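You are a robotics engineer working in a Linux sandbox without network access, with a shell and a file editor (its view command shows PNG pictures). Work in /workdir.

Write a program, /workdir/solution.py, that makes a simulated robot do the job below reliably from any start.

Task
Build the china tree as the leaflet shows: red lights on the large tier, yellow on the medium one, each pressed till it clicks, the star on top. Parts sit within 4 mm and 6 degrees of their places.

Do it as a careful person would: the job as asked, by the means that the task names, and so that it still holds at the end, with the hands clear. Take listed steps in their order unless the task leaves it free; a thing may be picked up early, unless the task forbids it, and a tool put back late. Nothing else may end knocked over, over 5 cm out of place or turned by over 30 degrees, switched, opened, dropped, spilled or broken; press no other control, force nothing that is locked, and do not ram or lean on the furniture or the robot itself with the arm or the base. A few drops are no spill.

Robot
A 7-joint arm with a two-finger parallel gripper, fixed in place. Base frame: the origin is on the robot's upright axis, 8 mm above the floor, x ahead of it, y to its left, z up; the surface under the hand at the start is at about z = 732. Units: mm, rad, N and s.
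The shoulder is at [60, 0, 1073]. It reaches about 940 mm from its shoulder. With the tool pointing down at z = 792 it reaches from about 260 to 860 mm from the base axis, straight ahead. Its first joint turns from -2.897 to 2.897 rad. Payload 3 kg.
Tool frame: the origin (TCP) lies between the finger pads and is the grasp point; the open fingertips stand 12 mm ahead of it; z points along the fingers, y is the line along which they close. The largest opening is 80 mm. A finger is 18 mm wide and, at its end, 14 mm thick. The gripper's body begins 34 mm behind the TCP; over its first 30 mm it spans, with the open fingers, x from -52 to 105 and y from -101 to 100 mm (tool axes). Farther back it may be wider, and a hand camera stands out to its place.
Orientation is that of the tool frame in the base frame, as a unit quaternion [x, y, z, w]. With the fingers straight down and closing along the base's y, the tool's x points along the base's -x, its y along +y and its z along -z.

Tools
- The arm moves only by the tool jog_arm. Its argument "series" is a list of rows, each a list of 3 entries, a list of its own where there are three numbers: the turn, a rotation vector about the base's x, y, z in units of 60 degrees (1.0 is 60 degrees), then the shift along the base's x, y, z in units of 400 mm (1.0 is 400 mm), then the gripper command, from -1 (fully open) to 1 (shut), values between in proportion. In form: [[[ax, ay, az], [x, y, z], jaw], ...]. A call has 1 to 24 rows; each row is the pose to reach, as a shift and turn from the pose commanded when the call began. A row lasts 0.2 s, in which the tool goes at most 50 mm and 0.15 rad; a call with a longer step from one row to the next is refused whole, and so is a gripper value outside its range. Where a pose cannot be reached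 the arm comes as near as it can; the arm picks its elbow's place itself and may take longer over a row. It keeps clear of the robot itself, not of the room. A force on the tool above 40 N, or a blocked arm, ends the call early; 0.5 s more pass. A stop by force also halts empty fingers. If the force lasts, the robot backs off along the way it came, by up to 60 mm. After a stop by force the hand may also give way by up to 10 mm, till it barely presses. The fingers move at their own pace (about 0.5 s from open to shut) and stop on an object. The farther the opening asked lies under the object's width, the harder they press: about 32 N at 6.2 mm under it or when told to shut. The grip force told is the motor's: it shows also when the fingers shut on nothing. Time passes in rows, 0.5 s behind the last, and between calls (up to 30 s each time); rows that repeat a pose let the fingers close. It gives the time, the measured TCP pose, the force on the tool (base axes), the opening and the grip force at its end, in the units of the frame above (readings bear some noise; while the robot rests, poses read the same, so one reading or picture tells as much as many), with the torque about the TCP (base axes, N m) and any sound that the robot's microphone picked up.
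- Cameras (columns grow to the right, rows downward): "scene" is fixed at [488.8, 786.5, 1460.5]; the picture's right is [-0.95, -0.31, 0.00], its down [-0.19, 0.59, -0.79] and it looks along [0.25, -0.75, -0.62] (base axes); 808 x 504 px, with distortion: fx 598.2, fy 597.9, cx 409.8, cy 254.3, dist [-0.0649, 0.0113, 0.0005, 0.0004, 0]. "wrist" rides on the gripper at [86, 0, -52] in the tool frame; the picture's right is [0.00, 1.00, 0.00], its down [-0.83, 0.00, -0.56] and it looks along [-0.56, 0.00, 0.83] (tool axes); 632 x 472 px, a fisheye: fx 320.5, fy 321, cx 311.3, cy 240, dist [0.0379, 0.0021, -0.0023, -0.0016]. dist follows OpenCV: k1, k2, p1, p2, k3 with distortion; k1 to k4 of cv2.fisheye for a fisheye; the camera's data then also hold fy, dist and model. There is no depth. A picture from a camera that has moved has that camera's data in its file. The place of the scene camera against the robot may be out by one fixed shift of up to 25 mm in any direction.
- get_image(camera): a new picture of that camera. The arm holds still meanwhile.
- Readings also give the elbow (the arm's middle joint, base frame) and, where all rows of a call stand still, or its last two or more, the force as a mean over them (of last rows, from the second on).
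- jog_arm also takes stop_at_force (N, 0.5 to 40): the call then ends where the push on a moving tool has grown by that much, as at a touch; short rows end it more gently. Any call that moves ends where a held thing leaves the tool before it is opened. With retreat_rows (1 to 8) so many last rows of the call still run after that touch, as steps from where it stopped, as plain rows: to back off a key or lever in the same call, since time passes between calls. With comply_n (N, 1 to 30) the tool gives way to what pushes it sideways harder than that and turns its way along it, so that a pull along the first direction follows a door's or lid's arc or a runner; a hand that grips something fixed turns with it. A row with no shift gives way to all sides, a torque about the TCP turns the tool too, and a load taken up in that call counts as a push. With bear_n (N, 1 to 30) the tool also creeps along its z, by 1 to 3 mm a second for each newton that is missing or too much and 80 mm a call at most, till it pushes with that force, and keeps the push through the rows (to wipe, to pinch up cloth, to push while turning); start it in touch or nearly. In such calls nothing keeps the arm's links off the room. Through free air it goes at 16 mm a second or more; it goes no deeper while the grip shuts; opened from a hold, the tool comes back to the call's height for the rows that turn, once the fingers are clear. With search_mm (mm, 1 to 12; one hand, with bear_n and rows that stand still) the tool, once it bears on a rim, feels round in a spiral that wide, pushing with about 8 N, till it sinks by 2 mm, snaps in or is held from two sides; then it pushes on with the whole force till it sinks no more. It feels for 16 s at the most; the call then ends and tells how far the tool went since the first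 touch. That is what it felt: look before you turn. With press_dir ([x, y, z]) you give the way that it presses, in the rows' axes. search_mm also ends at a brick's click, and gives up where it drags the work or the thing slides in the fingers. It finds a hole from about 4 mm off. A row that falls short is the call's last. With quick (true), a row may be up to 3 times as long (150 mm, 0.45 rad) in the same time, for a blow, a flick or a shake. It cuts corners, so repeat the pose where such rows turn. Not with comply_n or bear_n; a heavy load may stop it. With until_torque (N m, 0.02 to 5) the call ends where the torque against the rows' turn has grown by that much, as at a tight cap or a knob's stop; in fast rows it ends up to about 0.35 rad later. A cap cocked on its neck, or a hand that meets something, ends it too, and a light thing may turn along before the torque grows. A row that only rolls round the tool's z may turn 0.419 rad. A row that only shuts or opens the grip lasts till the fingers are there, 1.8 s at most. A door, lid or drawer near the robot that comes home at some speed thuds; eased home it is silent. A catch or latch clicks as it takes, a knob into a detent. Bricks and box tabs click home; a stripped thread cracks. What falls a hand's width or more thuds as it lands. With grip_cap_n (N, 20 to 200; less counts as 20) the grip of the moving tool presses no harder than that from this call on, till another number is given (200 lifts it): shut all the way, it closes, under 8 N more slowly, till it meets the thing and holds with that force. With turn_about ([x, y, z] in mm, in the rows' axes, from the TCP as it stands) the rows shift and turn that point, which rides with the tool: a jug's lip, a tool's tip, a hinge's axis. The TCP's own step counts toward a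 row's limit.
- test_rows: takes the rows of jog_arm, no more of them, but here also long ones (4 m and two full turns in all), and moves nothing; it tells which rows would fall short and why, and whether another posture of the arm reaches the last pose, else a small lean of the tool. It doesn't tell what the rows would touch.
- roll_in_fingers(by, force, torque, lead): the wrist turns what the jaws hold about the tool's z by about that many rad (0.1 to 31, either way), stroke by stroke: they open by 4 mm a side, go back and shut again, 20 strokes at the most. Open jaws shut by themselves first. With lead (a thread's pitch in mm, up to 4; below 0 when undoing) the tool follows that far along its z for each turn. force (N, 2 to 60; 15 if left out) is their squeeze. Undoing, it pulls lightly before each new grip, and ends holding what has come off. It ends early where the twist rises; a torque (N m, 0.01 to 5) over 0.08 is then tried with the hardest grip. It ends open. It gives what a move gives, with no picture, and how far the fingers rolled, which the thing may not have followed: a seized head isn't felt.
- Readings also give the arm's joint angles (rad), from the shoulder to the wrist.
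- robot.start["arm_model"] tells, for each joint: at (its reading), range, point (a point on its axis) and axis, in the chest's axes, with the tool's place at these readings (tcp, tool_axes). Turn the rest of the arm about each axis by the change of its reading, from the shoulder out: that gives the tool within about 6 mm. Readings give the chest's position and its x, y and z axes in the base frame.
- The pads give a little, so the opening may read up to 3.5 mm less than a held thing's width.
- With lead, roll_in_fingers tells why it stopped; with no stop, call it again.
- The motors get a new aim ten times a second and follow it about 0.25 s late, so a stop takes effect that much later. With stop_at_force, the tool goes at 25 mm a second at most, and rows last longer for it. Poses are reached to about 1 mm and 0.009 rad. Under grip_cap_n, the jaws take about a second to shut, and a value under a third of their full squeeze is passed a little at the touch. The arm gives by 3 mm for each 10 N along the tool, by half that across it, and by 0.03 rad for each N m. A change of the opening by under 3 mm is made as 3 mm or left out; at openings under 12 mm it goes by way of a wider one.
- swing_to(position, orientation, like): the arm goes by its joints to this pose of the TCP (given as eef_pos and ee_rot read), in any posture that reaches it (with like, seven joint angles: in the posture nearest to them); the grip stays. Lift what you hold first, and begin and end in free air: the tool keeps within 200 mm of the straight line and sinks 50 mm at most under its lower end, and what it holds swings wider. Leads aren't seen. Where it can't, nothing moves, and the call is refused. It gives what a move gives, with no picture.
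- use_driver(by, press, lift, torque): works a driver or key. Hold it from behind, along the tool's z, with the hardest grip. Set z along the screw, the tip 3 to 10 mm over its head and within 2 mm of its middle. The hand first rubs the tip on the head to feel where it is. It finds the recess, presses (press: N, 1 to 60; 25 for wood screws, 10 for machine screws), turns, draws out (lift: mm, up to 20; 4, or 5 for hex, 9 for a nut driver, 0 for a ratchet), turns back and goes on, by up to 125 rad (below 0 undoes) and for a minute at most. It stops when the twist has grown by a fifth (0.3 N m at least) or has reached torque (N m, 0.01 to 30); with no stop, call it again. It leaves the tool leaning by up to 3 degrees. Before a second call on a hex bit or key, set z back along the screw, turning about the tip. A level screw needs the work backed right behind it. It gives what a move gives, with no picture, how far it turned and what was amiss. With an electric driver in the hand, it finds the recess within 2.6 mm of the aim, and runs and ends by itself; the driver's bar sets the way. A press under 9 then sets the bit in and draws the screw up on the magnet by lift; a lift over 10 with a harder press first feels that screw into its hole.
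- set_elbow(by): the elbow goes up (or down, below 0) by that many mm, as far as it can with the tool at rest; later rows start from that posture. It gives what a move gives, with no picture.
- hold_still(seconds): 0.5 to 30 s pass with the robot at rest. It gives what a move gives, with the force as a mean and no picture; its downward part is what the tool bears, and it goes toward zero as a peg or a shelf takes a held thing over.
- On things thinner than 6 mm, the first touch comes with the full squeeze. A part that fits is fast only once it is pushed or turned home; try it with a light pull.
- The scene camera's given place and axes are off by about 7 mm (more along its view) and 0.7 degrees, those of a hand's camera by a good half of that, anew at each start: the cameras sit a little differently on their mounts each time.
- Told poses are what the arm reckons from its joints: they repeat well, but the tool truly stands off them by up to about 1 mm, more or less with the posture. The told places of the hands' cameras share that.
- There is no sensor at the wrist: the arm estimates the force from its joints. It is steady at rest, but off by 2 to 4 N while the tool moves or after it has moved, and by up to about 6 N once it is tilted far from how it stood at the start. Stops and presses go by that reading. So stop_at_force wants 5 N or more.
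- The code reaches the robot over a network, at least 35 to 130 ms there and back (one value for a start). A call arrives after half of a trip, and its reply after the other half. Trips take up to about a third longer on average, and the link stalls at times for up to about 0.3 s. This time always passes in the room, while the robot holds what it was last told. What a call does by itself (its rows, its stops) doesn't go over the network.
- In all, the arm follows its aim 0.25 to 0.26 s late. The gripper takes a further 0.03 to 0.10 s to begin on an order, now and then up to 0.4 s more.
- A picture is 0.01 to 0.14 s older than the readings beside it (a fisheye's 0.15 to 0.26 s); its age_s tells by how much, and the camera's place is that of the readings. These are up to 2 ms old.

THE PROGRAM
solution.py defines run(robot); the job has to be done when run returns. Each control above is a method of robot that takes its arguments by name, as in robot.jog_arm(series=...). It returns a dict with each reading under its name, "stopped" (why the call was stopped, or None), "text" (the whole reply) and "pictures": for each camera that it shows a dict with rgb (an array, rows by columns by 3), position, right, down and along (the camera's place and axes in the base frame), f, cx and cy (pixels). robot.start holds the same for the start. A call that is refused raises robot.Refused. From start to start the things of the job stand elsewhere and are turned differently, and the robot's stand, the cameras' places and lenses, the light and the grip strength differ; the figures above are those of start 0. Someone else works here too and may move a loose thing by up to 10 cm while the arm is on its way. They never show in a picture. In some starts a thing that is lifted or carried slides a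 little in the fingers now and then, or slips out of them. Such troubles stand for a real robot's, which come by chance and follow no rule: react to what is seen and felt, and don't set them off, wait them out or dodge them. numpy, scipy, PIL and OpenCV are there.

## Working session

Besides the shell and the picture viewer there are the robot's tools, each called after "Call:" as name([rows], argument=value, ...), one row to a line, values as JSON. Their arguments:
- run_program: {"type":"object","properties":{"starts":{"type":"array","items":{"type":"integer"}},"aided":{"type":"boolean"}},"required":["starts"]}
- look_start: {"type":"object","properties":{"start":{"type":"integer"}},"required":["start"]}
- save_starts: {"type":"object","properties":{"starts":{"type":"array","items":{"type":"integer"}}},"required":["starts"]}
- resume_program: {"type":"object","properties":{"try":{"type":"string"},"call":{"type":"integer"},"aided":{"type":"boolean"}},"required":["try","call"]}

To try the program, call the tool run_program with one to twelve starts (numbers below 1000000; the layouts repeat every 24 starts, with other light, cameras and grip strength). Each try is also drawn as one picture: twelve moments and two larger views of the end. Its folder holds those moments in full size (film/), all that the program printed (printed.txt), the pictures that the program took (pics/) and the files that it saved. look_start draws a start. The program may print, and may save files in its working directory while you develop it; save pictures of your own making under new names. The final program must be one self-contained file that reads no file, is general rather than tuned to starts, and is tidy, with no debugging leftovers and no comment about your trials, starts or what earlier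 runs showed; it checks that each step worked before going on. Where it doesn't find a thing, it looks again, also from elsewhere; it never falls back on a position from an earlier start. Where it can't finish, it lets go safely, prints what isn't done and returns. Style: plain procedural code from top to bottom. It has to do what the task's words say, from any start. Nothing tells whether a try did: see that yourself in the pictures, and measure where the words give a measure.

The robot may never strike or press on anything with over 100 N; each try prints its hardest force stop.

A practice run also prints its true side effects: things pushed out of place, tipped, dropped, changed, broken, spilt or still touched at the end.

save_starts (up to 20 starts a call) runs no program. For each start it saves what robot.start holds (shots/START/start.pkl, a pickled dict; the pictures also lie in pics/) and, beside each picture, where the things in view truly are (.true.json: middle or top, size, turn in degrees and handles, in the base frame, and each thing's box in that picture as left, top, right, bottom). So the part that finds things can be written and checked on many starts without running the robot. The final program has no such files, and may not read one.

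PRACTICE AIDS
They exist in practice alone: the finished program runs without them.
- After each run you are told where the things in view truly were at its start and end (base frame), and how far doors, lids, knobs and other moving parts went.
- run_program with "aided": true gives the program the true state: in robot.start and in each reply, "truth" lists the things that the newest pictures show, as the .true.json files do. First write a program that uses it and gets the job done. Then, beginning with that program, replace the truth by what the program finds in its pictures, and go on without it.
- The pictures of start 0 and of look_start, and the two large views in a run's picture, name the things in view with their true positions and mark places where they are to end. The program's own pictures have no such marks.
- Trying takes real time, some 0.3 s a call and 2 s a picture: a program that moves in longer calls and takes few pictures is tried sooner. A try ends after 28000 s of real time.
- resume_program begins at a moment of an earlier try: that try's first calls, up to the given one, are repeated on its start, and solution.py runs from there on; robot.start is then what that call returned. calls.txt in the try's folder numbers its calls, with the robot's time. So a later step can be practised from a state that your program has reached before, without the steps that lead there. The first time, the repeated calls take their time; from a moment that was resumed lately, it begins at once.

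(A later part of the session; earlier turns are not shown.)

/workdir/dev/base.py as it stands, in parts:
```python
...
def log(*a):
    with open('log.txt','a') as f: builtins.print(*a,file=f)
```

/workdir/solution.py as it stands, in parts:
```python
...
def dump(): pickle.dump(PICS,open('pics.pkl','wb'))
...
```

View /workdir/v/s.png

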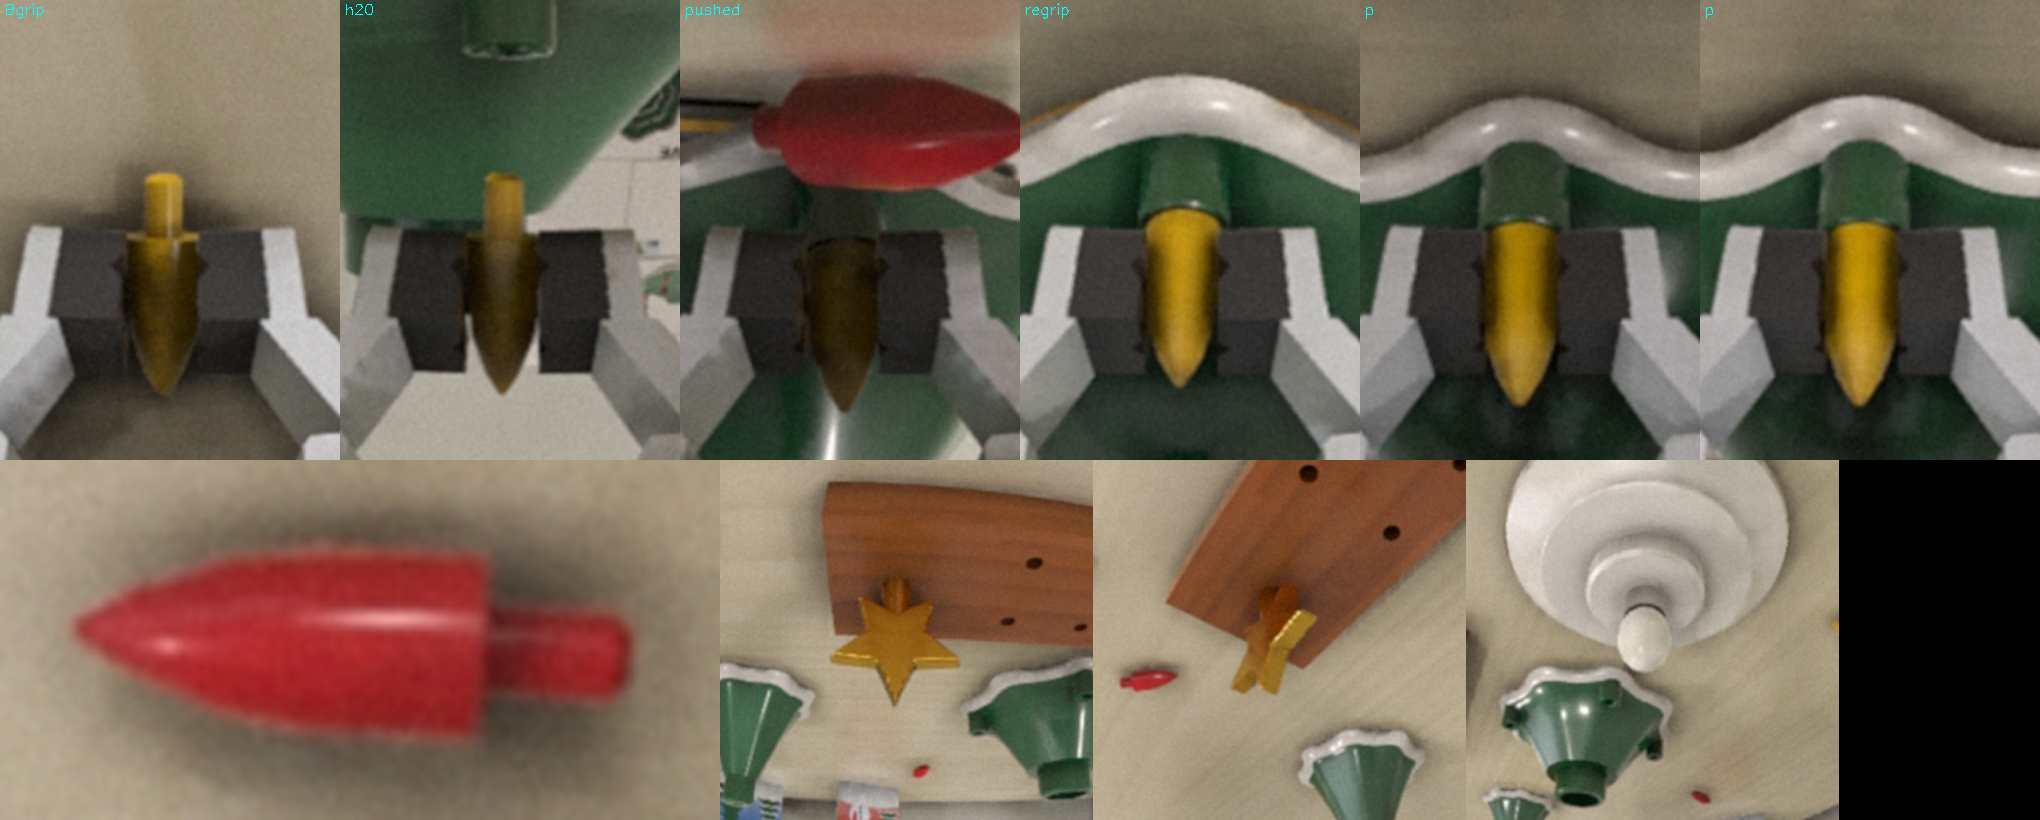

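```bash
mkdir -p /workdir/src; cd /workdir; cat > src/a_head.py <<'EOF'
"""Build the china tree in the order of its leaflet.

The hand camera finds and measures every part. A lying light is taken with the
hand leaning over it, stood up in the drilled block, taken again from above and
pressed into its socket while the hand's body keeps the tier from tipping.
Units are mm, rad and N, in the base frame.
"""
import cv2
import numpy as np
from scipy import ndimage
from scipy.optimize import least_squares
from scipy.spatial.transform import Rotation

DEG = np.pi / 180
UP = np.array([0.0, 0.0, 1.0])

# The parts. A tier's origin is the middle of its foot; it has eight lobes, and its
# sockets lie on its x and y axes. A light's or the star's origin is its shoulder.
RIM_RADIUS = {"large": 92.2, "medium": 63.8, "small": 38.65}
RIM_HEIGHT = 9.5
SOCKET_RADIUS = {"large": 89.3, "medium": 62.4}
SOCKET_HEIGHT = 24.0
SEAT_HEIGHT = {"large": 34.0, "medium": 58.0, "small": 54.0, "star": 84.0}
NECK = {"plinth": (20, 74), "large": (53, 70), "medium": (39, 66), "small": (20, 75)}  # width, height
PROFILE = {  # height over radius
    "plinth": ([0, 10, 11, 27, 28, 55, 74], [87, 84, 45, 45, 34, 28, 12]),
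    "large": ([0, 26.5, 27, 34, 80, 97, 105], [78, 78, 58, 57, 24, 24, 8]),
    "medium": ([0, 19.5, 20, 26, 53, 70, 75], [74, 74, 54, 53, 24, 24, 8]),
    "small": ([0, 10, 11, 41, 49], [84, 84, 66, 10, 8]),
}
LIGHTS = ("red", "yellow")
LIGHT_RADIUS = 6.2
LIGHT_SHAPE = np.array([[-10, 2.4], [-9, 3], [-6, 3], [-3, 3], [-0.1, 3], [0, 6.1], [3, 6.2], [7, 6.2], [11, 6.2],
                        [14.5, 5.9], [18, 4.9], [20, 4.1], [22, 3.2], [24, 2.2], [26.3, 1], [27, 0.1]])
STEM = {"red": 10.0, "yellow": 10.0, "star": 13.0}
BLOCK_SIZE = np.array([220.0, 75.0, 20.0])
BLOCK_HOLES = np.array([[x, y, 20.0] for y in (-20, 20) for x in (-83.6, -45.5, -7.5, 30.6)])
STAR_HOLE = np.array([82.0, 0.0, 20.0])

# The hand camera's nominal place in the tool frame.
CAMERA = np.array([86.0, 0.0, -52.0])

arm = {}     # the robot, its kinematics, the commanded pose and the last reading
eye = {}     # the table's colour and the camera mount's error
world = {}   # the table's height, the parts and the map of everything else


class Trouble(Exception):
    """A step did not work out."""


# ---------------------------------------------------------------- geometry

def unit(v):
    v = np.asarray(v, float)
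    return v / (np.linalg.norm(v, axis=-1, keepdims=True) + 1e-12)


def turn(vector):
    return Rotation.from_rotvec(vector).as_matrix()


def turn_z(angle):
    return turn(np.multiply.outer(angle, UP))


def level(angle):
    """The level unit vector(s) at this heading."""
    return np.stack([np.cos(angle), np.sin(angle), np.zeros_like(angle, float)], -1)


def heading(v):
    return np.arctan2(v[..., 1], v[..., 0])


def apart(a, b):
    """Distance seen from above."""
    return np.linalg.norm((a - b)[..., :2], axis=-1)


def wrap(angle, period=2 * np.pi):
    return (angle + period / 2) % period - period / 2


def circle(count):
    return np.arange(count) * 2 * np.pi / count


def combinations(*values):
    return [v.ravel() for v in np.meshgrid(*values, indexing="ij")]


def tool_axes(azimuth, tilt):
    """Tool orientation(s) with the camera looking toward azimuth. With a positive tilt the
    fingers point that way too; with a negative one the hand leans that way."""
    return turn_z(azimuth) @ turn(np.multiply.outer(np.pi - np.asarray(tilt), [0, 1.0, 0]))


def new_part(kind, position, axes, state="loose"):
    return {"kind": kind, "pos": np.array(position, float), "axes": axes, "state": state}


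def on_part(part, points):
    return np.asarray(points) @ part["axes"].T + part["pos"]


def yaw_of(part):
    return heading(part["axes"][:, 0])


def lean_of(part):
    return np.arccos(np.clip(part["axes"][2, 2], -1, 1))


def rim(kind, count, outward=0.0):
    angle = circle(count)
    radius = RIM_RADIUS[kind] * (1 + 0.05 * np.cos(8 * angle)) + outward
    return level(angle) * radius[:, None] + RIM_HEIGHT * UP


def sockets(kind):
    return level(circle(4)) * SOCKET_RADIUS[kind] + SOCKET_HEIGHT * UP


EOF
cat > src/b_vision.py <<'EOF'
# ---------------------------------------------------------------- pictures

def camera_pose(picture, mount=None):
    """The camera's place and axes (rows), corrected by the mount's error."""
    mount = eye["mount"] if mount is None else mount
    return picture["position"] + mount[:3] @ picture["axes"], turn(mount[3:] * DEG).T @ picture["axes"]


def project(picture, points, mount=None):
    place, axes = camera_pose(picture, mount)
    seen = (points - place) @ axes.T
    radius = np.hypot(seen[..., 0], seen[..., 1]) + 1e-9
    angle = np.minimum(np.arctan2(radius, seen[..., 2]), 1.4)
    scale = angle * np.polyval([*picture["dist"][3::-1], 1], angle ** 2) / radius
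    return seen[..., :2] * scale[..., None] * [picture["f"], picture["fy"]] + [picture["cx"], picture["cy"]]


def sample(image, pixels):
    return ndimage.map_coordinates(image, [pixels[..., 1], pixels[..., 0]], order=1, output=np.float32)


def ramp(value, low, high):
    return np.clip((value - low) / (high - low), 0, 1)


def develop(raw, position, axes, opening):
    """Add to a picture how much each pixel looks like each material, and where the hand hides the view."""
    picture = dict(raw, position=np.array(raw["position"], float))
    picture["axes"] = Rotation.from_matrix([raw["right"], raw["down"], raw["along"]]).as_matrix()
    clear = np.zeros(raw["rgb"].shape[:2], np.uint8)
    cv2.circle(clear, (int(raw["cx"]), int(raw["cy"])), int(1.07 * raw["f"]), 1, -1)
    for piece in finger_pieces(opening) + [box_points([20], np.linspace(-100, 100, 9), [-35, -70])]:
        pixels = project(picture, piece @ axes.T + position)
        cv2.fillConvexPoly(clear, cv2.convexHull(pixels.astype(np.int32)), 0)
    margin = 9 if eye["mount"].any() else 41
    picture["clear"] = cv2.erode(clear, np.ones((margin, margin), np.uint8))

    logs = np.log(cv2.GaussianBlur(raw["rgb"].astype(np.float32), (0, 0), 0.8) + 4)
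    chroma = logs[..., ::2] - logs[..., 1:2]
    if "wood" not in eye:
        eye["wood"] = np.median(chroma[picture["clear"] > 0], axis=0)
    warm, blue = np.moveaxis(chroma - eye["wood"], -1, 0)
    soft_warm, soft_blue = cv2.blur(warm, (3, 3)), cv2.blur(blue, (3, 3))
    picture["dark"] = -raw["rgb"][..., 0].astype(np.float32) / 100
    picture["shade"] = -logs[..., 1]
    picture["green"] = ramp(-warm, 0.08, 0.18) * ramp(blue, 0.3, 0.2)
    picture["red"] = ramp(warm + 0.8 * np.minimum(blue, 0.1), 0.25, 0.7)
    picture["yellow"] = picture["star"] = ramp(-blue - 0.7 * abs(warm), 0.08, 0.4)
    picture["teak"] = ramp(warm, 0.1, 0.22)
    picture["white"] = ramp(soft_blue, 0.02, 0.1) * ramp(abs(soft_warm + 0.04), 0.12, 0.07)
    picture["wood"] = ramp(abs(soft_warm), 0.09, 0.05) * ramp(abs(soft_blue + 0.03), 0.105, 0.075)
    return picture


def looks_like(pictures, colour, points):
    """For each picture how much each point has this colour; nan where it is out of view."""
    values = []
    for picture in pictures:
        pixels = project(picture, points)
        values.append(np.where(sample(picture["clear"], pixels) > 0.99, sample(picture[colour], pixels), np.nan))
    return np.array(values)


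def mean_seen(values, axis=None, unseen=0.0):
    return (np.nansum(values, axis) + 1e-6 * unseen) / (np.sum(~np.isnan(values), axis) + 1e-6)


def level_grid(centre, reach, pitch):
    steps = np.arange(-round(reach / pitch), round(reach / pitch) + 1) * pitch
    return np.stack(np.meshgrid(steps, steps, [0.0], indexing="ij"), -1)[:, :, 0] + centre


def mean_under(image, mask):
    return cv2.filter2D(image.astype(np.float32), -1, (mask / mask.sum()).astype(np.float32),
                        borderType=cv2.BORDER_CONSTANT)


# ---------------------------------------------------------------- measuring by edges

def outlines(part, viewpoint):
    """The colour that fills a part's outlines, the outlines (closed curves) and which points face the camera."""
    kind = part["kind"]
    if kind == "block":
        curves = on_part(part, BLOCK_HOLES[:, None] + 3.2 * level(circle(16)))
        return "dark", curves, np.ones(curves.shape[:2], bool)
    if kind == "plinth":
        curves = on_part(part, 73.5 * level(circle(120)) + 9 * UP)[None]
        return "white", curves, np.ones(curves.shape[:2], bool)
    view = (viewpoint - part["pos"]) @ part["axes"]
    if kind in RIM_RADIUS:
        points = rim(kind, 160)
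        slope = np.sum((view - points)[:, :2] * unit(points[:, :2]), 1) / (view[2] - RIM_HEIGHT)
        facing = (slope > (-0.3 if kind == "small" else -0.6)) & (slope < 1.3)
        return "dark", on_part(part, points)[None], facing[None]
    near = unit(view * [1, 1, 0])
    side = np.cross(UP, near)
    along, radius = LIGHT_SHAPE.T
    taper = np.where(along > 12, -np.gradient(radius, along), 0)
    back = np.clip(taper * (view[2] - along) / (view @ near), -0.95, 0.95)
    flank = [np.outer(along, UP) + radius[:, None] * (np.outer(sign * np.sqrt(1 - back ** 2), side)
                                                      - np.outer(back, near)) for sign in (1, -1)]
    arc = np.linspace(0, np.pi, 11)[1:-1, None]
    end = along[0] * UP + radius[0] * (np.sign(view[2] - along[0]) * np.sin(arc) * near - np.cos(arc) * side)
    points = np.concatenate([flank[0], flank[1][::-1], end])
    return kind, on_part(part, points)[None], (abs(points[:, 2] + 1) > 3)[None]


def find_edges(picture, part, reach, mount):
    """Search across a part's predicted outlines for the true ones."""
    colour, curves, facing = outlines(part, camera_pose(picture, mount)[0])
    pixels = project(picture, curves, mount)
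    tangent = unit(np.roll(pixels, -1, 1) - np.roll(pixels, 1, 1))
    normal = tangent[..., ::-1] * [1, -1]
    normal *= np.sign(np.sum(normal * (pixels - pixels.mean(1, keepdims=True)), (1, 2), keepdims=True))
    steps = np.arange(-reach - 1, reach + 1.01, 0.2)
    lines = pixels[:, :, None] + normal[:, :, None] * steps[:, None]
    drop = -5 * ndimage.gaussian_filter1d(sample(picture[colour], lines), 4, order=1, mode="nearest")
    found = facing & (drop.max(-1) > 0.06)
    if part["kind"] not in LIGHTS:
        found &= sample(picture["clear"], lines).min(-1) > 0.99
    return pixels + normal * steps[drop.argmax(-1)][..., None], normal, found


def fit(part, pictures, freedom, reaches=(6, 3, 2), mount_freedom=(0,) * 6):
    """Fit a part's pose, and the camera's mount if that is left free, to the edges in the pictures.

    A freedom is the expected error along and about x, y, z (mm, degrees). Returns the part at
    its new pose, the mount, and the share of its outline that lies on an edge."""
    scale = np.array([*freedom, *mount_freedom], float)
    free = np.flatnonzero(scale)

    def apply(x):
        change = np.zeros(12)
        change[free] = x * scale[free]
        moved = dict(part, pos=part["pos"] + change[:3], axes=turn(change[3:6] * DEG) @ part["axes"])
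        return moved, eye["mount"] + change[6:]

    def misfit(x, edges):
        moved, mount = apply(x)
        gaps = [0.3 * x]
        for picture, (pixels, normal, found) in zip(pictures, edges):
            curves = outlines(moved, camera_pose(picture, mount)[0])[1]
            gaps.append(np.sum((project(picture, curves, mount) - pixels) * normal, -1)[found])
        return np.concatenate(gaps)

    x = np.zeros(len(free))
    for reach in reaches:
        moved, mount = apply(x)
        edges = [find_edges(picture, moved, reach, mount) for picture in pictures]
        x = least_squares(misfit, x, loss="soft_l1" if reach > 3 else "cauchy", f_scale=0.6, args=(edges,),
                          max_nfev=25).x
    on_edge = np.sum(abs(misfit(x, edges)[len(x):]) < 1.0)
    return *apply(x), on_edge / sum(found.size for _, _, found in edges)


# ---------------------------------------------------------------- finding the parts

def find_shape(kind, pictures, centre, reach):
    """Roughly find the plinth, a tier or the block by its colour, size and the bare table round it."""
    colour, height = {"plinth": ("white", 9), "block": ("teak", 16)}.get(kind, ("green", RIM_HEIGHT))
    grid = level_grid([*centre[:2], world["table"] + height], reach + 130, 4)
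    inside = mean_seen(looks_like(pictures, colour, grid), 0, 0.4)
    around = np.nan_to_num(np.fmax.reduce(looks_like(pictures, "wood", grid)), nan=0.5)
    offsets = level_grid(0, 140, 4)
    best_score, best = 0.4, None
    for yaw in np.arange(0, 180, 4) * DEG if kind == "block" else [0.0]:
        if kind == "block":
            beyond = (abs(offsets @ turn_z(yaw)) - BLOCK_SIZE / 2)[..., :2].max(-1)
        else:
            beyond = np.linalg.norm(offsets, axis=-1) - RIM_RADIUS.get(kind, 74)
        score = mean_under(inside, (beyond < 0) & (beyond > -30)) - mean_under(inside, (beyond > 2) & (beyond < 16))
        score *= ramp(mean_under(around, (beyond > 12) & (beyond < 26)), 0.1, 0.5)
        if score.max() > best_score:
            position = grid.reshape(-1, 3)[score.argmax()] - height * UP
            best_score, best = score.max(), new_part(kind, position, turn_z(yaw))
    return best


def hole_contrast(pictures, centres):
    """How much darker than their edge these spots are."""
    middle = looks_like(pictures, "shade", centres[..., None, :] + 1.3 * level(circle(3)))
    edge = looks_like(pictures, "shade", centres[..., None, :] + 5.5 * level(circle(6)))
    return mean_seen(np.clip(middle.mean(-1) - edge.mean(-1), -0.2, 0.6), (0, -1))


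def align(part, pictures):
    """Settle a roughly found part: a tier by its lobes and sockets, the block by its holes."""
    kind = part["kind"]
    if kind == "plinth":
        return part
    shifts = level_grid(part["pos"], 12, 2).reshape(-1, 1, 1, 3)
    if kind == "block":
        axes = turn_z(yaw_of(part) + np.add(*combinations([0, 180], np.arange(-6, 7, 2))) * DEG)
        score = hole_contrast(pictures, shifts + BLOCK_HOLES @ axes.transpose(0, 2, 1))
    else:
        axes = turn_z(np.arange(0, 45, 5) * DEG)
        inner, outer = (looks_like(pictures, "dark", shifts + rim(kind, 64, outward) @ axes.transpose(0, 2, 1))
                        for outward in (-2.5, 2.5))
        score = mean_seen(np.clip(inner - outer, -0.6, 0.6), (0, -1))
    i, j = np.unravel_index(score.argmax(), score.shape)
    return dict(part, pos=shifts[i, 0, 0], axes=axes[j])


def face_sockets(tier, pictures):
    """Of a tier's two sets of four lobes, take the one with the sockets."""
    if tier["kind"] not in SOCKET_RADIUS:
        return tier
    choices = [tier, dict(tier, axes=tier["axes"] @ turn_z(45 * DEG))]
    return max(choices, key=lambda t: hole_contrast(pictures, on_part(t, sockets(t["kind"]))))


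def stands_in(colour, pictures, hole):
    """Whether a light of this colour, or the star, stands in the hole."""
    heights = [20, 28, 36] if colour == "star" else [4, 10, 16]
    return mean_seen(looks_like(pictures, colour, hole + np.outer(heights, UP))) > 0.7


def match_light(colour, picture, centre):
    """The lying light that fits best close to this spot, and how well it fits (0 to 1)."""
    grid = level_grid(centre, 36, 0.75)
    image = mean_seen(looks_like([picture], colour, grid), 0).astype(np.float32)
    offsets = level_grid(0, 27, 0.75)
    view = unit(camera_pose(picture)[0] - centre)
    best_score, best = 0.0, None
    for yaw in circle(90):
        along, across, _ = np.moveaxis(offsets @ turn_z(yaw), -1, 0)
        radius = np.interp(along + 8.5, *LIGHT_SHAPE.T, left=-1, right=-1)
        stretch = np.hypot(1, view @ level(yaw + np.pi / 2) / view[2])
        template = ramp(radius * stretch - abs(across), -0.5, 1).astype(np.float32)
        score = cv2.matchTemplate(image, template, cv2.TM_CCORR) * 2
        score /= cv2.matchTemplate(image ** 2, cv2.dilate(template, np.ones((11, 11))), cv2.TM_CCORR) + np.sum(template ** 2)
        if score.max() > best_score:
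            i, j = np.add(np.unravel_index(score.argmax(), score.shape), len(offsets) // 2)
            axes = turn_z(yaw) @ turn([0, np.pi / 2, 0])
            best_score, best = score.max(), new_part(colour, grid[i, j] - 8.5 * level(yaw), axes)
    return best, best_score


def find_lights(colour, pictures, centre, reach):
    """The lights of one colour that lie on the table, the surest first."""
    grid = level_grid([*centre[:2], world["table"] + LIGHT_RADIUS], reach, 3)
    seen = looks_like(pictures, colour, grid)
    wood = np.nan_to_num(np.fmax.reduce(looks_like(pictures, "wood", grid)))
    radius = np.linalg.norm(level_grid(0, 36, 3), axis=-1)
    fill = mean_seen(seen, 0)
    score = mean_under(fill, radius < 9) - 2 * mean_under(fill, (radius > 22) & (radius < 30))
    score *= mean_under(wood, radius < 32) > 0.2
    peaks = (score == ndimage.maximum_filter(score, 9)) & (score > 0.15)
    found = []
    for spot in grid[peaks][np.argsort(-score[peaks])][:8]:
        visible = np.nan_to_num(looks_like(pictures, colour, spot + 3 * level(circle(6)))).mean(1) > 0.3
        whole = ~np.isnan(looks_like(pictures, colour, spot + 20 * level(circle(8))).sum(1))
        distance = [apart(camera_pose(picture)[0], spot) for picture in pictures]
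        light, quality = match_light(colour, pictures[np.argmin(distance - 1e3 * whole - 2e3 * visible)], spot)
        if quality > 0.7 and all(apart(middle_of(light), middle_of(other)) > 9 for other in found):
            found.append(light)
    return found


def middle_of(light):
    return on_part(light, 8.5 * UP)


EOF
cat > src/c_hand.py <<'EOF'
def box_points(xs, ys, zs):
    return np.stack(combinations(xs, ys, zs), -1).astype(float)


def finger_pieces(opening):
    """Points on the two pads and the two knuckles, in the tool frame."""
    pad = box_points([-9, 0, 9], [0, 7, 14], [12.3, 2, -8])
    knuckle = np.concatenate([box_points([-10, 10], [y - 10, y], [z]) for y, z in ((15, -8), (20, -17), (26, -26), (26, -35))])
    return [(piece + [0, opening / 2, 0]) * [1, side, 1] for piece in (pad, knuckle) for side in (-1, 1)]


EOF
cat > dev/tv.py <<'EOF'
import glob,pickle,time,sys
for f in ('a_head','b_vision','c_hand'): exec(open(f'src/{f}.py').read())
np.set_printoptions(precision=1,suppress=True,linewidth=170)
for d in sorted(glob.glob('runs/015_*')):
    P=pickle.load(open(d+'/pics.pkl','rb')); eye.clear(); eye['mount']=np.zeros(6); t0=time.time()
    T=list({tuple(t['centre']):t for c in P for t in c['truth']}.values())
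    tz=[t for t in T if 'plinth' in t['name']][0]['foot_top_z'][0]; world['table']=tz
    dv=lambda c:develop(c,c['p'],c['R'],c['w'])
    dv(P[1]); S=[dv(c) for c in P[:7]]; centre=np.mean([c['p'] for c in P[:7]],0)
    b=align(find_shape('block',S,centre,600),S)
    B=[dv(c) for c in P[7:10]]
    b1=[fit(align(b,[p]),[p],(5,5,5,0,0,3))[0] for p in B]
    A=np.concatenate([np.c_[np.eye(3),-p['axes'].T] for p in B]+[[[0,0,5,0,0,0]]]); x=np.linalg.lstsq(A,np.r_[np.concatenate([k['pos'] for k in b1]),5*tz])[0]
    eye['mount'][:3]=x[3:]
    b,m,q=fit(dict(b1[0],pos=x[:3]),B,(5,5,0,.1,.1,3),mount_freedom=(4,4,4,.5,.5,.5)); eye['mount']=m
    print(d[9:],'mount',m[:3],m[3:]*10,'q %.2f'%q,'standing',[(c,i) for c in LIGHTS for i,h in enumerate(on_part(b,BLOCK_HOLES)) if stands_in(c,B,h)],stands_in('star',B,on_part(b,STAR_HOLE)))
    S=[dv(c) for c in P[:7]]; s=''
    for k in ('plinth','large','medium','small'):
        t=[t for t in T if k in t['name']][0]; p=find_shape(k,S,centre,600)
        if p is None: print(k,'NONE'); continue
        C=[dv(c) for c in P if k in c['tag']]
        p2=find_shape(k,C,p['pos'],110)
        if p2 is None: print(k,'NONE2'); continue
        p3,_,q=fit(align(p2,C),C,(5,5,2 if k!='plinth' else 0,0,0,5)); p3=face_sockets(p3,C)
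        s+=f" {k[0]} {apart(p['pos'],np.array(t['centre'])):.0f},{apart(p2['pos'],np.array(t['centre'])):.0f} {p3['pos']-[*t['centre'][:2],tz]} y{wrap(yaw_of(p3)/DEG-t['yaw']-45*(k=='large'),45 if k=='small' else 90):.1f} q{q:.2f}"
    print('   ',s); s=''
    for k in LIGHTS:
        for l in find_lights(k,S,centre,600):
            t=min([t for t in T if k in t['name']],key=lambda t:apart(np.array(t['centre']),middle_of(l)))
            s+=f" {k[0]}{apart(np.array(t['centre']),middle_of(l)):.1f}/{wrap(heading(l['axes'][:,2])/DEG-t['yaw'],360):.0f}"
    print('   ',s,'t%.0f'%(time.time()-t0))
EOF
python dev/tv.py
```

```text
start0 mount [ 4.  -2.4  2.9] [ 0.5 -5.4  4.7] q 1.00 standing [] True
     p 3,3 [-2.  -1.1  0. ] y1.7 q0.98 l 3,3 [ 0.5 -1.2 -0.5] y-0.8 q0.54 m 2,4 [-0.1 -0.8 -1. ] y-0.9 q0.58 s 2,4 [-0.6 -1.3  0.5] y-0.8 q0.56
     r1.0/-3 r0.9/-1 r2.6/1 r1.1/0 y1.5/0 y1.7/2 y1.2/-0 y1.6/0 y93.8/-100 t4
start1 mount [-1.  -1.9  3.3] [-1.5 -1.5 -0.6] q 0.98 standing [] True
     p 4,4 [-0.9 -1.2  0. ] y39.1 q0.97 l 3,2 [ 0.8 -1.1 -0.5] y0.1 q0.74 m 2,3 [ 0.  -1.  -0.8] y0.5 q0.86 s 1,1 [ 0.3 -0.2  1. ] y0.4 q0.58
     r1.1/-1 r0.5/0 r0.3/2 r1.2/1 r558.4/-136 r581.2/-4 r612.9/40 y0.8/-1 y1.5/-2 y1.1/2 y1.1/0 y601.4/-61 t4
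start11 mount [-5.4 -3.7 -4.3] [-4.9  1.4 -2.7] q 1.00 standing [] True
     p 2,2 [-1.2  1.5  0. ] y-38.0 q0.97 l 1,1 [-0.1  0.6 -0.8] y-0.0 q0.58 m 2,3 [ 0.9  1.1 -0.8] y0.6 q0.61 s 3,3 [1.3 0.1 0.6] y0.1 q0.57
     r1.0/-1 r0.8/0 r0.4/2 r0.5/1 y0.0/2 y0.6/-2 y0.8/0 y0.9/0 y322.4/0 y605.8/-140 y597.7/-100 y325.7/24 t4
start12 mount [ 0.1 -1.1 -1.3] [-2.1  2.7  1.6] q 0.99 standing [] True
     p 2,2 [-1.9 -0.4  0. ] y4.6 q0.95 l 2,2 [ 0.2 -0.1 -0.1] y-0.2 q0.49 m 2,2 [-0.3  0.1 -0.6] y0.1 q0.59 s 3,3 [ 0.7 -0.3  1.1] y0.3 q0.59
     r1.0/1 r0.5/0 r1.6/92 r2.6/179 y1.4/0 y1.3/-0 y1.0/-1 y0.3/2 y215.3/104 y278.7/-84 t4
start15 mount [-2.  -2.7 -6. ] [-7.5 -0.7  3.4] q 0.88 standing [('red', 7)] True
     p 5,4 [-1.7 -0.1  0. ] y-2.5 q0.97 l 2,2 [-0.6  0.6 -0.7] y-0.2 q0.68 m 2,2 [-0.1  1.2 -0.8] y-0.3 q0.88 s 2,2 [0.3 0.7 0.8] y0.3 q0.59
     r1.7/2 r1.7/0 r1.6/1 r25.2/-139 r315.8/126 y1.6/1 y1.3/1 y1.6/2 y1.5/1 y66.8/25 t4
start16 mount [-0.3 -0.7  6.8] [-0.3  1.6  3.3] q 0.99 standing [] True
     p 2,2 [-1.4 -0.1  0. ] y-1.2 q0.99 l 1,1 [-0.7 -0.6 -0.3] y-0.3 q0.53 m 2,2 [-0.  -0.3 -0.6] y0.4 q0.58 s 0,0 [-0.1 -0.2  1.2] y0.4 q0.56
     r0.3/88 r1.6/0 r0.7/1 r1.2/-1 r404.9/107 r392.2/-47 y1.0/1 y0.7/0 y0.3/0 y0.5/-1 y87.4/47 y98.0/-120 t4
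start2 mount [-3.2 -3.8 -1. ] [-0.6  1.4 -2.8] q 1.00 standing [] True
     p 1,1 [-0.7 -2.   0. ] y-33.9 q1.00 l 2,2 [ 0.3 -0.9 -0.8] y0.2 q0.56 m 2,2 [-0.3  0.2 -0.7] y-0.4 q0.88 s 4,2 [0.  0.4 0.5] y0.1 q0.60
     r1.0/1 r0.9/-1 r1.7/-1 r2.3/0 r375.6/151 y1.9/1 y1.8/-1 y1.6/-1 y1.1/-2 y751.9/-63 y733.1/153 y125.7/-173 t4
start3 mount [-1.2 -1.   9.4] [-4.  -0.2  3.3] q 0.76 standing [] False
     p 4,4 [-0.  -1.1  0. ] y30.0 q1.00 l 1,1 [-0.  -0.1 -0.8] y-0.1 q0.61 m 1,1 [-0.2  0.1 -1.4] y-0.4 q0.57 s 2,2 [0.3 0.4 0.5] y0.1 q0.56
     r0.5/1 r0.7/-1 r1.2/2 r0.8/0 r260.9/43 r239.1/31 y0.9/0 y1.3/2 y0.2/0 y0.7/0 y104.6/100 y147.1/112 t4
start8 mount [-6.  -1.6  7.1] [-0.7  2.4  5.1] q 0.99 standing [] True
     p 1,4 [-0.1 -1.5  0. ] y-31.3 q1.00 l 1,1 [ 0.  -0.1 -0.6] y-0.7 q0.59 m 2,2 [ 0.3 -0.6 -0.9] y-0.1 q0.72 s 2,2 [0.2 0.1 1. ] y-0.8 q0.71
     r0.9/-1 r0.2/0 r1.1/-2 r0.8/-2 r598.9/124 r580.4/128 r602.8/178 y0.4/0 y0.3/-3 y1.2/1 y1.4/-1 y746.0/-27 t4
start9 mount [ 1.2 -0.1 10.8] [-6.   0.9  0. ] q 0.98 standing [] True
     p 2,2 [-1.4 -1.7  0. ] y43.7 q0.97 l 2,2 [-0.8 -0.2 -0.5] y-0.0 q0.56 m 2,3 [-0.6 -0.3 -0.8] y0.2 q0.57 s 2,4 [0.5 0.5 0.9] y-0.5 q0.56
     r1.4/0 r1.5/-1 r0.9/-1 r1.8/93 r305.8/-72 r277.2/-164 r327.0/96 r387.8/-41 y1.1/-1 y0.6/-1 y1.4/0 y0.3/0 y784.6/-73 y98.3/76 y755.2/143 y772.9/99 t4
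```

```bash
cd /workdir; python - <<'EOF'
import re
s=open('src/b_vision.py').read()
s=s.replace('''    found = facing & (drop.max(-1) > 0.06)
    if part["kind"] not in LIGHTS:
        found &= sample(picture["clear"], lines).min(-1) > 0.99
    return pixels + normal * steps[drop.argmax(-1)][..., None], normal, found
''','''    if part["state"] != "held" or part["kind"] in RIM_RADIUS:
        facing = facing & (sample(picture["clear"], lines).min(-1) > 0.99)
    return pixels + normal * steps[drop.argmax(-1)][..., None], normal, facing & (drop.max(-1) > 0.06), facing
''')
s=s.replace("def fit(part, pictures, freedom, reaches=(6, 3, 2), mount_freedom=(0,) * 6):","def fit(part, pictures, freedom, frame=np.eye(3), reaches=(6, 3, 2), mount_freedom=(0,) * 6):")
s=s.replace("along and about x, y, z (mm, degrees). Returns the part at\n    its new pose, the mount, and the share of its outline that lies on an edge.","along and about the frame's axes (mm, degrees). Returns the\n    part at its new pose, the mount, and the share of its visible outline that lies on an edge.")
s=s.replace('pos=part["pos"] + change[:3], axes=turn(change[3:6] * DEG)','pos=part["pos"] + frame @ change[:3], axes=turn(frame @ change[3:6] * DEG)')
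s=s.replace("(pixels, normal, found) in zip","(pixels, normal, found, _) in zip")
s=s.replace("on_edge / sum(found.size for _, _, found in edges)","on_edge / sum(max(visible.sum(), 0.3 * visible.size) for *_, visible in edges)")
s=s.replace("73.5 * level(circle(120)) + 9 * UP","73.5 * level(circle(120)) + 12 * UP")
s=s.replace('''level_grid([*centre[:2], world["table"] + height], reach + 130, 4)''','''level_grid(centre + height * UP, reach + 130, 4)''')
s=s.replace('''def find_shape(kind, pictures, centre, reach):
    """Roughly find the plinth, a tier or the block by its colour, size and the bare table round it."""''','''def find_shape(kind, pictures, centre, reach):
    """Roughly find the plinth, a tier or the block, with its foot at the centre's height,
    by its colour, its size and the bare table round it."""''')
s=s.replace('''        score *= ramp(mean_under(around, (beyond > 12) & (beyond < 26)), 0.1, 0.5)
''','''        if centre[2] < world["table"] + 20:
            score *= ramp(mean_under(around, (beyond > 12) & (beyond < 26)), 0.1, 0.5)
''')
a=s.index('def find_lights'); b=s.index('def middle_of')
s=s[:a]+'''def find_lights(colour, pictures, centre, reach):
    """The lights of one colour that lie at the centre's height, the surest first."""
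    grid = level_grid(centre, reach, 3)
    fill = mean_seen(looks_like(pictures, colour, grid), 0)
    radius = np.linalg.norm(level_grid(0, 30, 3), axis=-1)
    score = mean_under(fill, radius < 9) - 2 * mean_under(fill, (radius > 22) & (radius < 30))
    peaks = (score == ndimage.maximum_filter(score, 7)) & (score > 0.15) & (room_to_edge(grid) > 5)
    found = []
    for spot in grid[peaks][np.argsort(-score[peaks])][:10]:
        views = [picture for picture in pictures
                 if looks_like([picture], colour, spot + 3 * level(circle(6))).mean() > 0.3
                 and not np.isnan(looks_like([picture], colour, spot + 20 * level(circle(8))).sum())
                 and in_sight(camera_pose(picture)[0], spot)]
        if views:
            light, quality = match_light(colour, min(views, key=lambda p: apart(p["position"], spot)), spot)
            if quality > 0.7 and all(apart(middle_of(light), middle_of(other)) > 9 for other in found):
                found.append(light)
    return found


'''+s[b:]
open('src/b_vision.py','w').write(s)
s=open('src/a_head.py').read()
s=s.replace('"small": 38.65','"small": 38.9')
open('src/a_head.py','w').write(s)
EOF
cat > src/c_hand.py <<'EOF'
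# ---------------------------------------------------------------- keeping clear of things

def box_points(xs, ys, zs):
    return np.stack(combinations(xs, ys, zs), -1).astype(float)


def finger_pieces(opening):
    """Points on the two pads and the two knuckles, in the tool frame."""
    pad = box_points([-9, 0, 9], [0, 7, 14], [FINGERTIP, 2, -8])
    knuckle = np.concatenate([box_points([-10, 10], [y - 10, y], [z])
                              for y, z in ((15, -8), (20, -17), (26, -26), (26, -35))])
    return [(piece + [0, opening / 2, 0]) * [1, side, 1] for piece in (pad, knuckle) for side in (-1, 1)]


def hand_points(opening):
    """Points of the whole hand in the tool frame, and the room that each needs round it."""
    pieces = [(np.concatenate(finger_pieces(opening)), 1),
              (box_points([-20, 0, 20], np.linspace(-100, 100, 15), [-35]), 4),
              (box_points([0], np.linspace(-80, 80, 9), [-60, -90]), 28),
              (box_points([-53, -33], [-17, 0, 17], [-47, -66, -84]), 4),
              (np.array([[x, y, z] for x, z in ((98, -51), (112, -71), (77, -65), (55, -82)) for y in (-14, 0, 14)]), 4),
              (box_points([0], [0], [-140, -175, -210]), 56),
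              (box_points([0], [-65], [-135]), 34)]
    return np.concatenate([p for p, _ in pieces]), np.concatenate([np.full(len(p), room) for p, room in pieces])


def profile_distances(kind):
    radius, height = np.mgrid[:260, :260]
    solid = height <= np.interp(radius, *PROFILE[kind], right=-1)
    return ndimage.distance_transform_edt(~solid) - ndimage.distance_transform_edt(solid)


PROFILE_DISTANCE = {kind: profile_distances(kind) for kind in PROFILE}


def distance_to(part, points):
    local = (points - part["pos"]) @ part["axes"]
    radius, height = np.hypot(local[..., 0], local[..., 1]), local[..., 2]
    if part["kind"] in PROFILE:
        return PROFILE_DISTANCE[part["kind"]][tuple(np.clip(np.rint([radius, height]), 0, 259).astype(int))]
    if part["kind"] in LIGHTS:
        body = np.hypot(radius, height - np.clip(height, 3, 15)) - LIGHT_RADIUS
        return np.minimum(body, np.hypot(radius, height - np.clip(height, -8, 24)) - 3)
    size = BLOCK_SIZE if part["kind"] == "block" else np.array([50, 10, 54])
    beyond = abs(local - size[2] / 2 * UP) - size / 2
    return np.linalg.norm(np.maximum(beyond, 0), axis=-1) + np.minimum(beyond.max(-1), 0)


def all_parts():
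    named = [world[kind] for kind in (*PROFILE, "block", "star") if kind in world]
    return [part for part in named + world["lights"] if part["state"] != "held"]


def map_lookup(values, points):
    cell = np.rint((points - world["map corner"]) / 10).astype(int)[..., :values.ndim]
    return values[tuple(np.moveaxis(np.clip(cell, 0, np.array(values.shape) - 1), -1, 0))]


def room_to_edge(points):
    """How far these points are inside the bare table top."""
    return map_lookup(world["table map"], points)


def distance_to_all(points, ignore=()):
    distance = map_lookup(world["room map"], points)
    low, high = points.reshape(-1, 3).min(0), points.reshape(-1, 3).max(0)
    for part in all_parts():
        near = np.linalg.norm(part["pos"] - np.clip(part["pos"], low, high)) < (60 if part["kind"] in LIGHTS else 200)
        if near and not any(part is other for other in ignore):
            distance = np.minimum(distance, distance_to(part, points))
    return distance


def in_sight(cameras, spot):
    rays = spot + unit(cameras - spot)[..., None, :] * np.arange(16, 200, 4.0)[:, None]
    lying = [light for light in world["lights"] if light["state"] == "loose"]
    return distance_to_all(rays, lying).min(-1) > 0.5


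def map_room(pictures):
    """Carve the space over the table: a point that is seen against bare table or floor is empty."""
    grid = level_grid(world["centre"], 800, 10)
    known = np.min([distance_to(part, grid * [1, 1, 0] + part["pos"] * UP) for part in all_parts()], 0) < 40
    bare = ndimage.binary_closing(np.fmax.reduce(looks_like(pictures, "wood", grid)) > 0.5, iterations=2) | known
    labels, _ = ndimage.label(ndimage.binary_opening(bare, iterations=2))
    bare = labels == np.bincount(labels[known]).argmax()
    solid = ~bare & (apart(grid, arm["shoulder"]) > 500)
    layers = []
    for height in range(0, 300, 10):
        points = grid[solid] + height * UP
        wood, warm, red = (looks_like(pictures, colour, points) for colour in ("wood", "teak", "red"))
        empty = ((wood > 0.7) | (warm > 0.9) & (red < 0.6)).any(0)
        solid[solid] = ~empty & ~np.isnan(wood).all(0) if height == 0 else ~empty
        layers.append(ndimage.binary_opening(solid, np.ones((2, 2))))
    voxels = np.pad(np.stack(layers, -1), ((0, 0), (0, 0), (0, 14)))
    world["map corner"] = grid[0, 0]
    world["table map"] = 10 * ndimage.distance_transform_edt(bare)
    world["room map"] = 10 * ndimage.distance_transform_edt(~voxels) - 14


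def hand_gap(positions, axes, opening, ignore=()):
    """The free room round the hand at each pose; the table counts only where the body would touch it."""
    local, room = hand_points(opening)
    points = positions[:, None] + local @ axes.transpose(0, 2, 1)
    gap = (distance_to_all(points, ignore) - room).min(1)
    over_table = (points[..., 2] - world["table"] - room)[:, room > 1].min(1)
    return np.where(over_table < -1, -1, gap)


def arm_gap(joints):
    """The free room round the wrist and the forearm."""
    _, _, pivots, axes = forward(joints)
    elbow, wrist = pivots[:, 3], pivots[:, 5]
    points = np.stack([wrist + 60 * axes[:, 5], wrist - 60 * axes[:, 5]]
                      + [wrist + share * (elbow - wrist) for share in (0, 0.2, 0.4, 0.6)], 1)
    return np.minimum(distance_to_all(points), points[..., 2] - world["table"]).min(1) - 75


# ---------------------------------------------------------------- the arm's postures

def forward(joints):
    """The tool's place and axes, and each joint's pivot and axis, for rows of joint angles."""
    rotation, shift = np.eye(3), np.zeros((len(joints), 3))
    pivots, axes = [], []
    for pivot, axis, angle in zip(arm["pivots"], arm["joint axes"], (joints - arm["model angles"]).T):
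        pivots.append(rotation @ pivot + shift)
        rotation = rotation @ turn(np.outer(angle, axis))
        axes.append(rotation @ axis)
        shift = pivots[-1] - rotation @ pivot
    return rotation @ arm["model tcp"] + shift, rotation @ arm["model axes"], np.stack(pivots, 1), np.stack(axes, 1)


def inverse(positions, axes, joints=None):
    """Joint angles, with the elbow up, for rows of tool poses, and which of the poses are reached."""
    low, high = arm["limits"]
    if joints is None:
        joints = np.tile([0, 0.5, 0, 1.9, 0, 0.7, 0], (len(positions), 1))
        joints[:, 0] = heading(positions - 200 * axes[:, :, 2] - arm["shoulder"])
        yaw = np.arctan2(-axes[:, 1, 0] - axes[:, 0, 1], axes[:, 1, 1] - axes[:, 0, 0])
        middle = (low[6] + high[6]) / 2
        joints[:, 6] = middle + wrap(joints[:, 0] - yaw - middle)
    joints = np.clip(joints, low, high)
    for _ in range(30):
        tcp, tool, pivots, joint_axes = forward(joints)
        error = np.hstack([(positions - tcp) / 400, Rotation.from_matrix(axes @ tool.transpose(0, 2, 1)).as_rotvec()])
        effect = np.concatenate([np.cross(joint_axes, tcp[:, None] - pivots) / 400, joint_axes], 2)
        ease = np.clip(np.minimum(joints - low, high - joints) / 0.15, 0.02, 1) * [1, 1, 0.05, 1, 1, 1, 1]
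        eased = effect * ease[..., None]
        step = (eased @ np.linalg.solve(effect.transpose(0, 2, 1) @ eased + 2e-4 * np.eye(6), error[..., None]))[..., 0]
        joints = np.clip(joints + step / np.maximum(1, abs(step).max(1, keepdims=True) / 0.4), low, high)
    return joints, np.linalg.norm(error, axis=1) < 0.003


def rank(positions, axes, cost, opening, hover, ignore=(), near=None):
    """The poses that the hand can come down to from a height of hover, the best first."""
    positions = np.broadcast_to(positions, (len(axes), 3))
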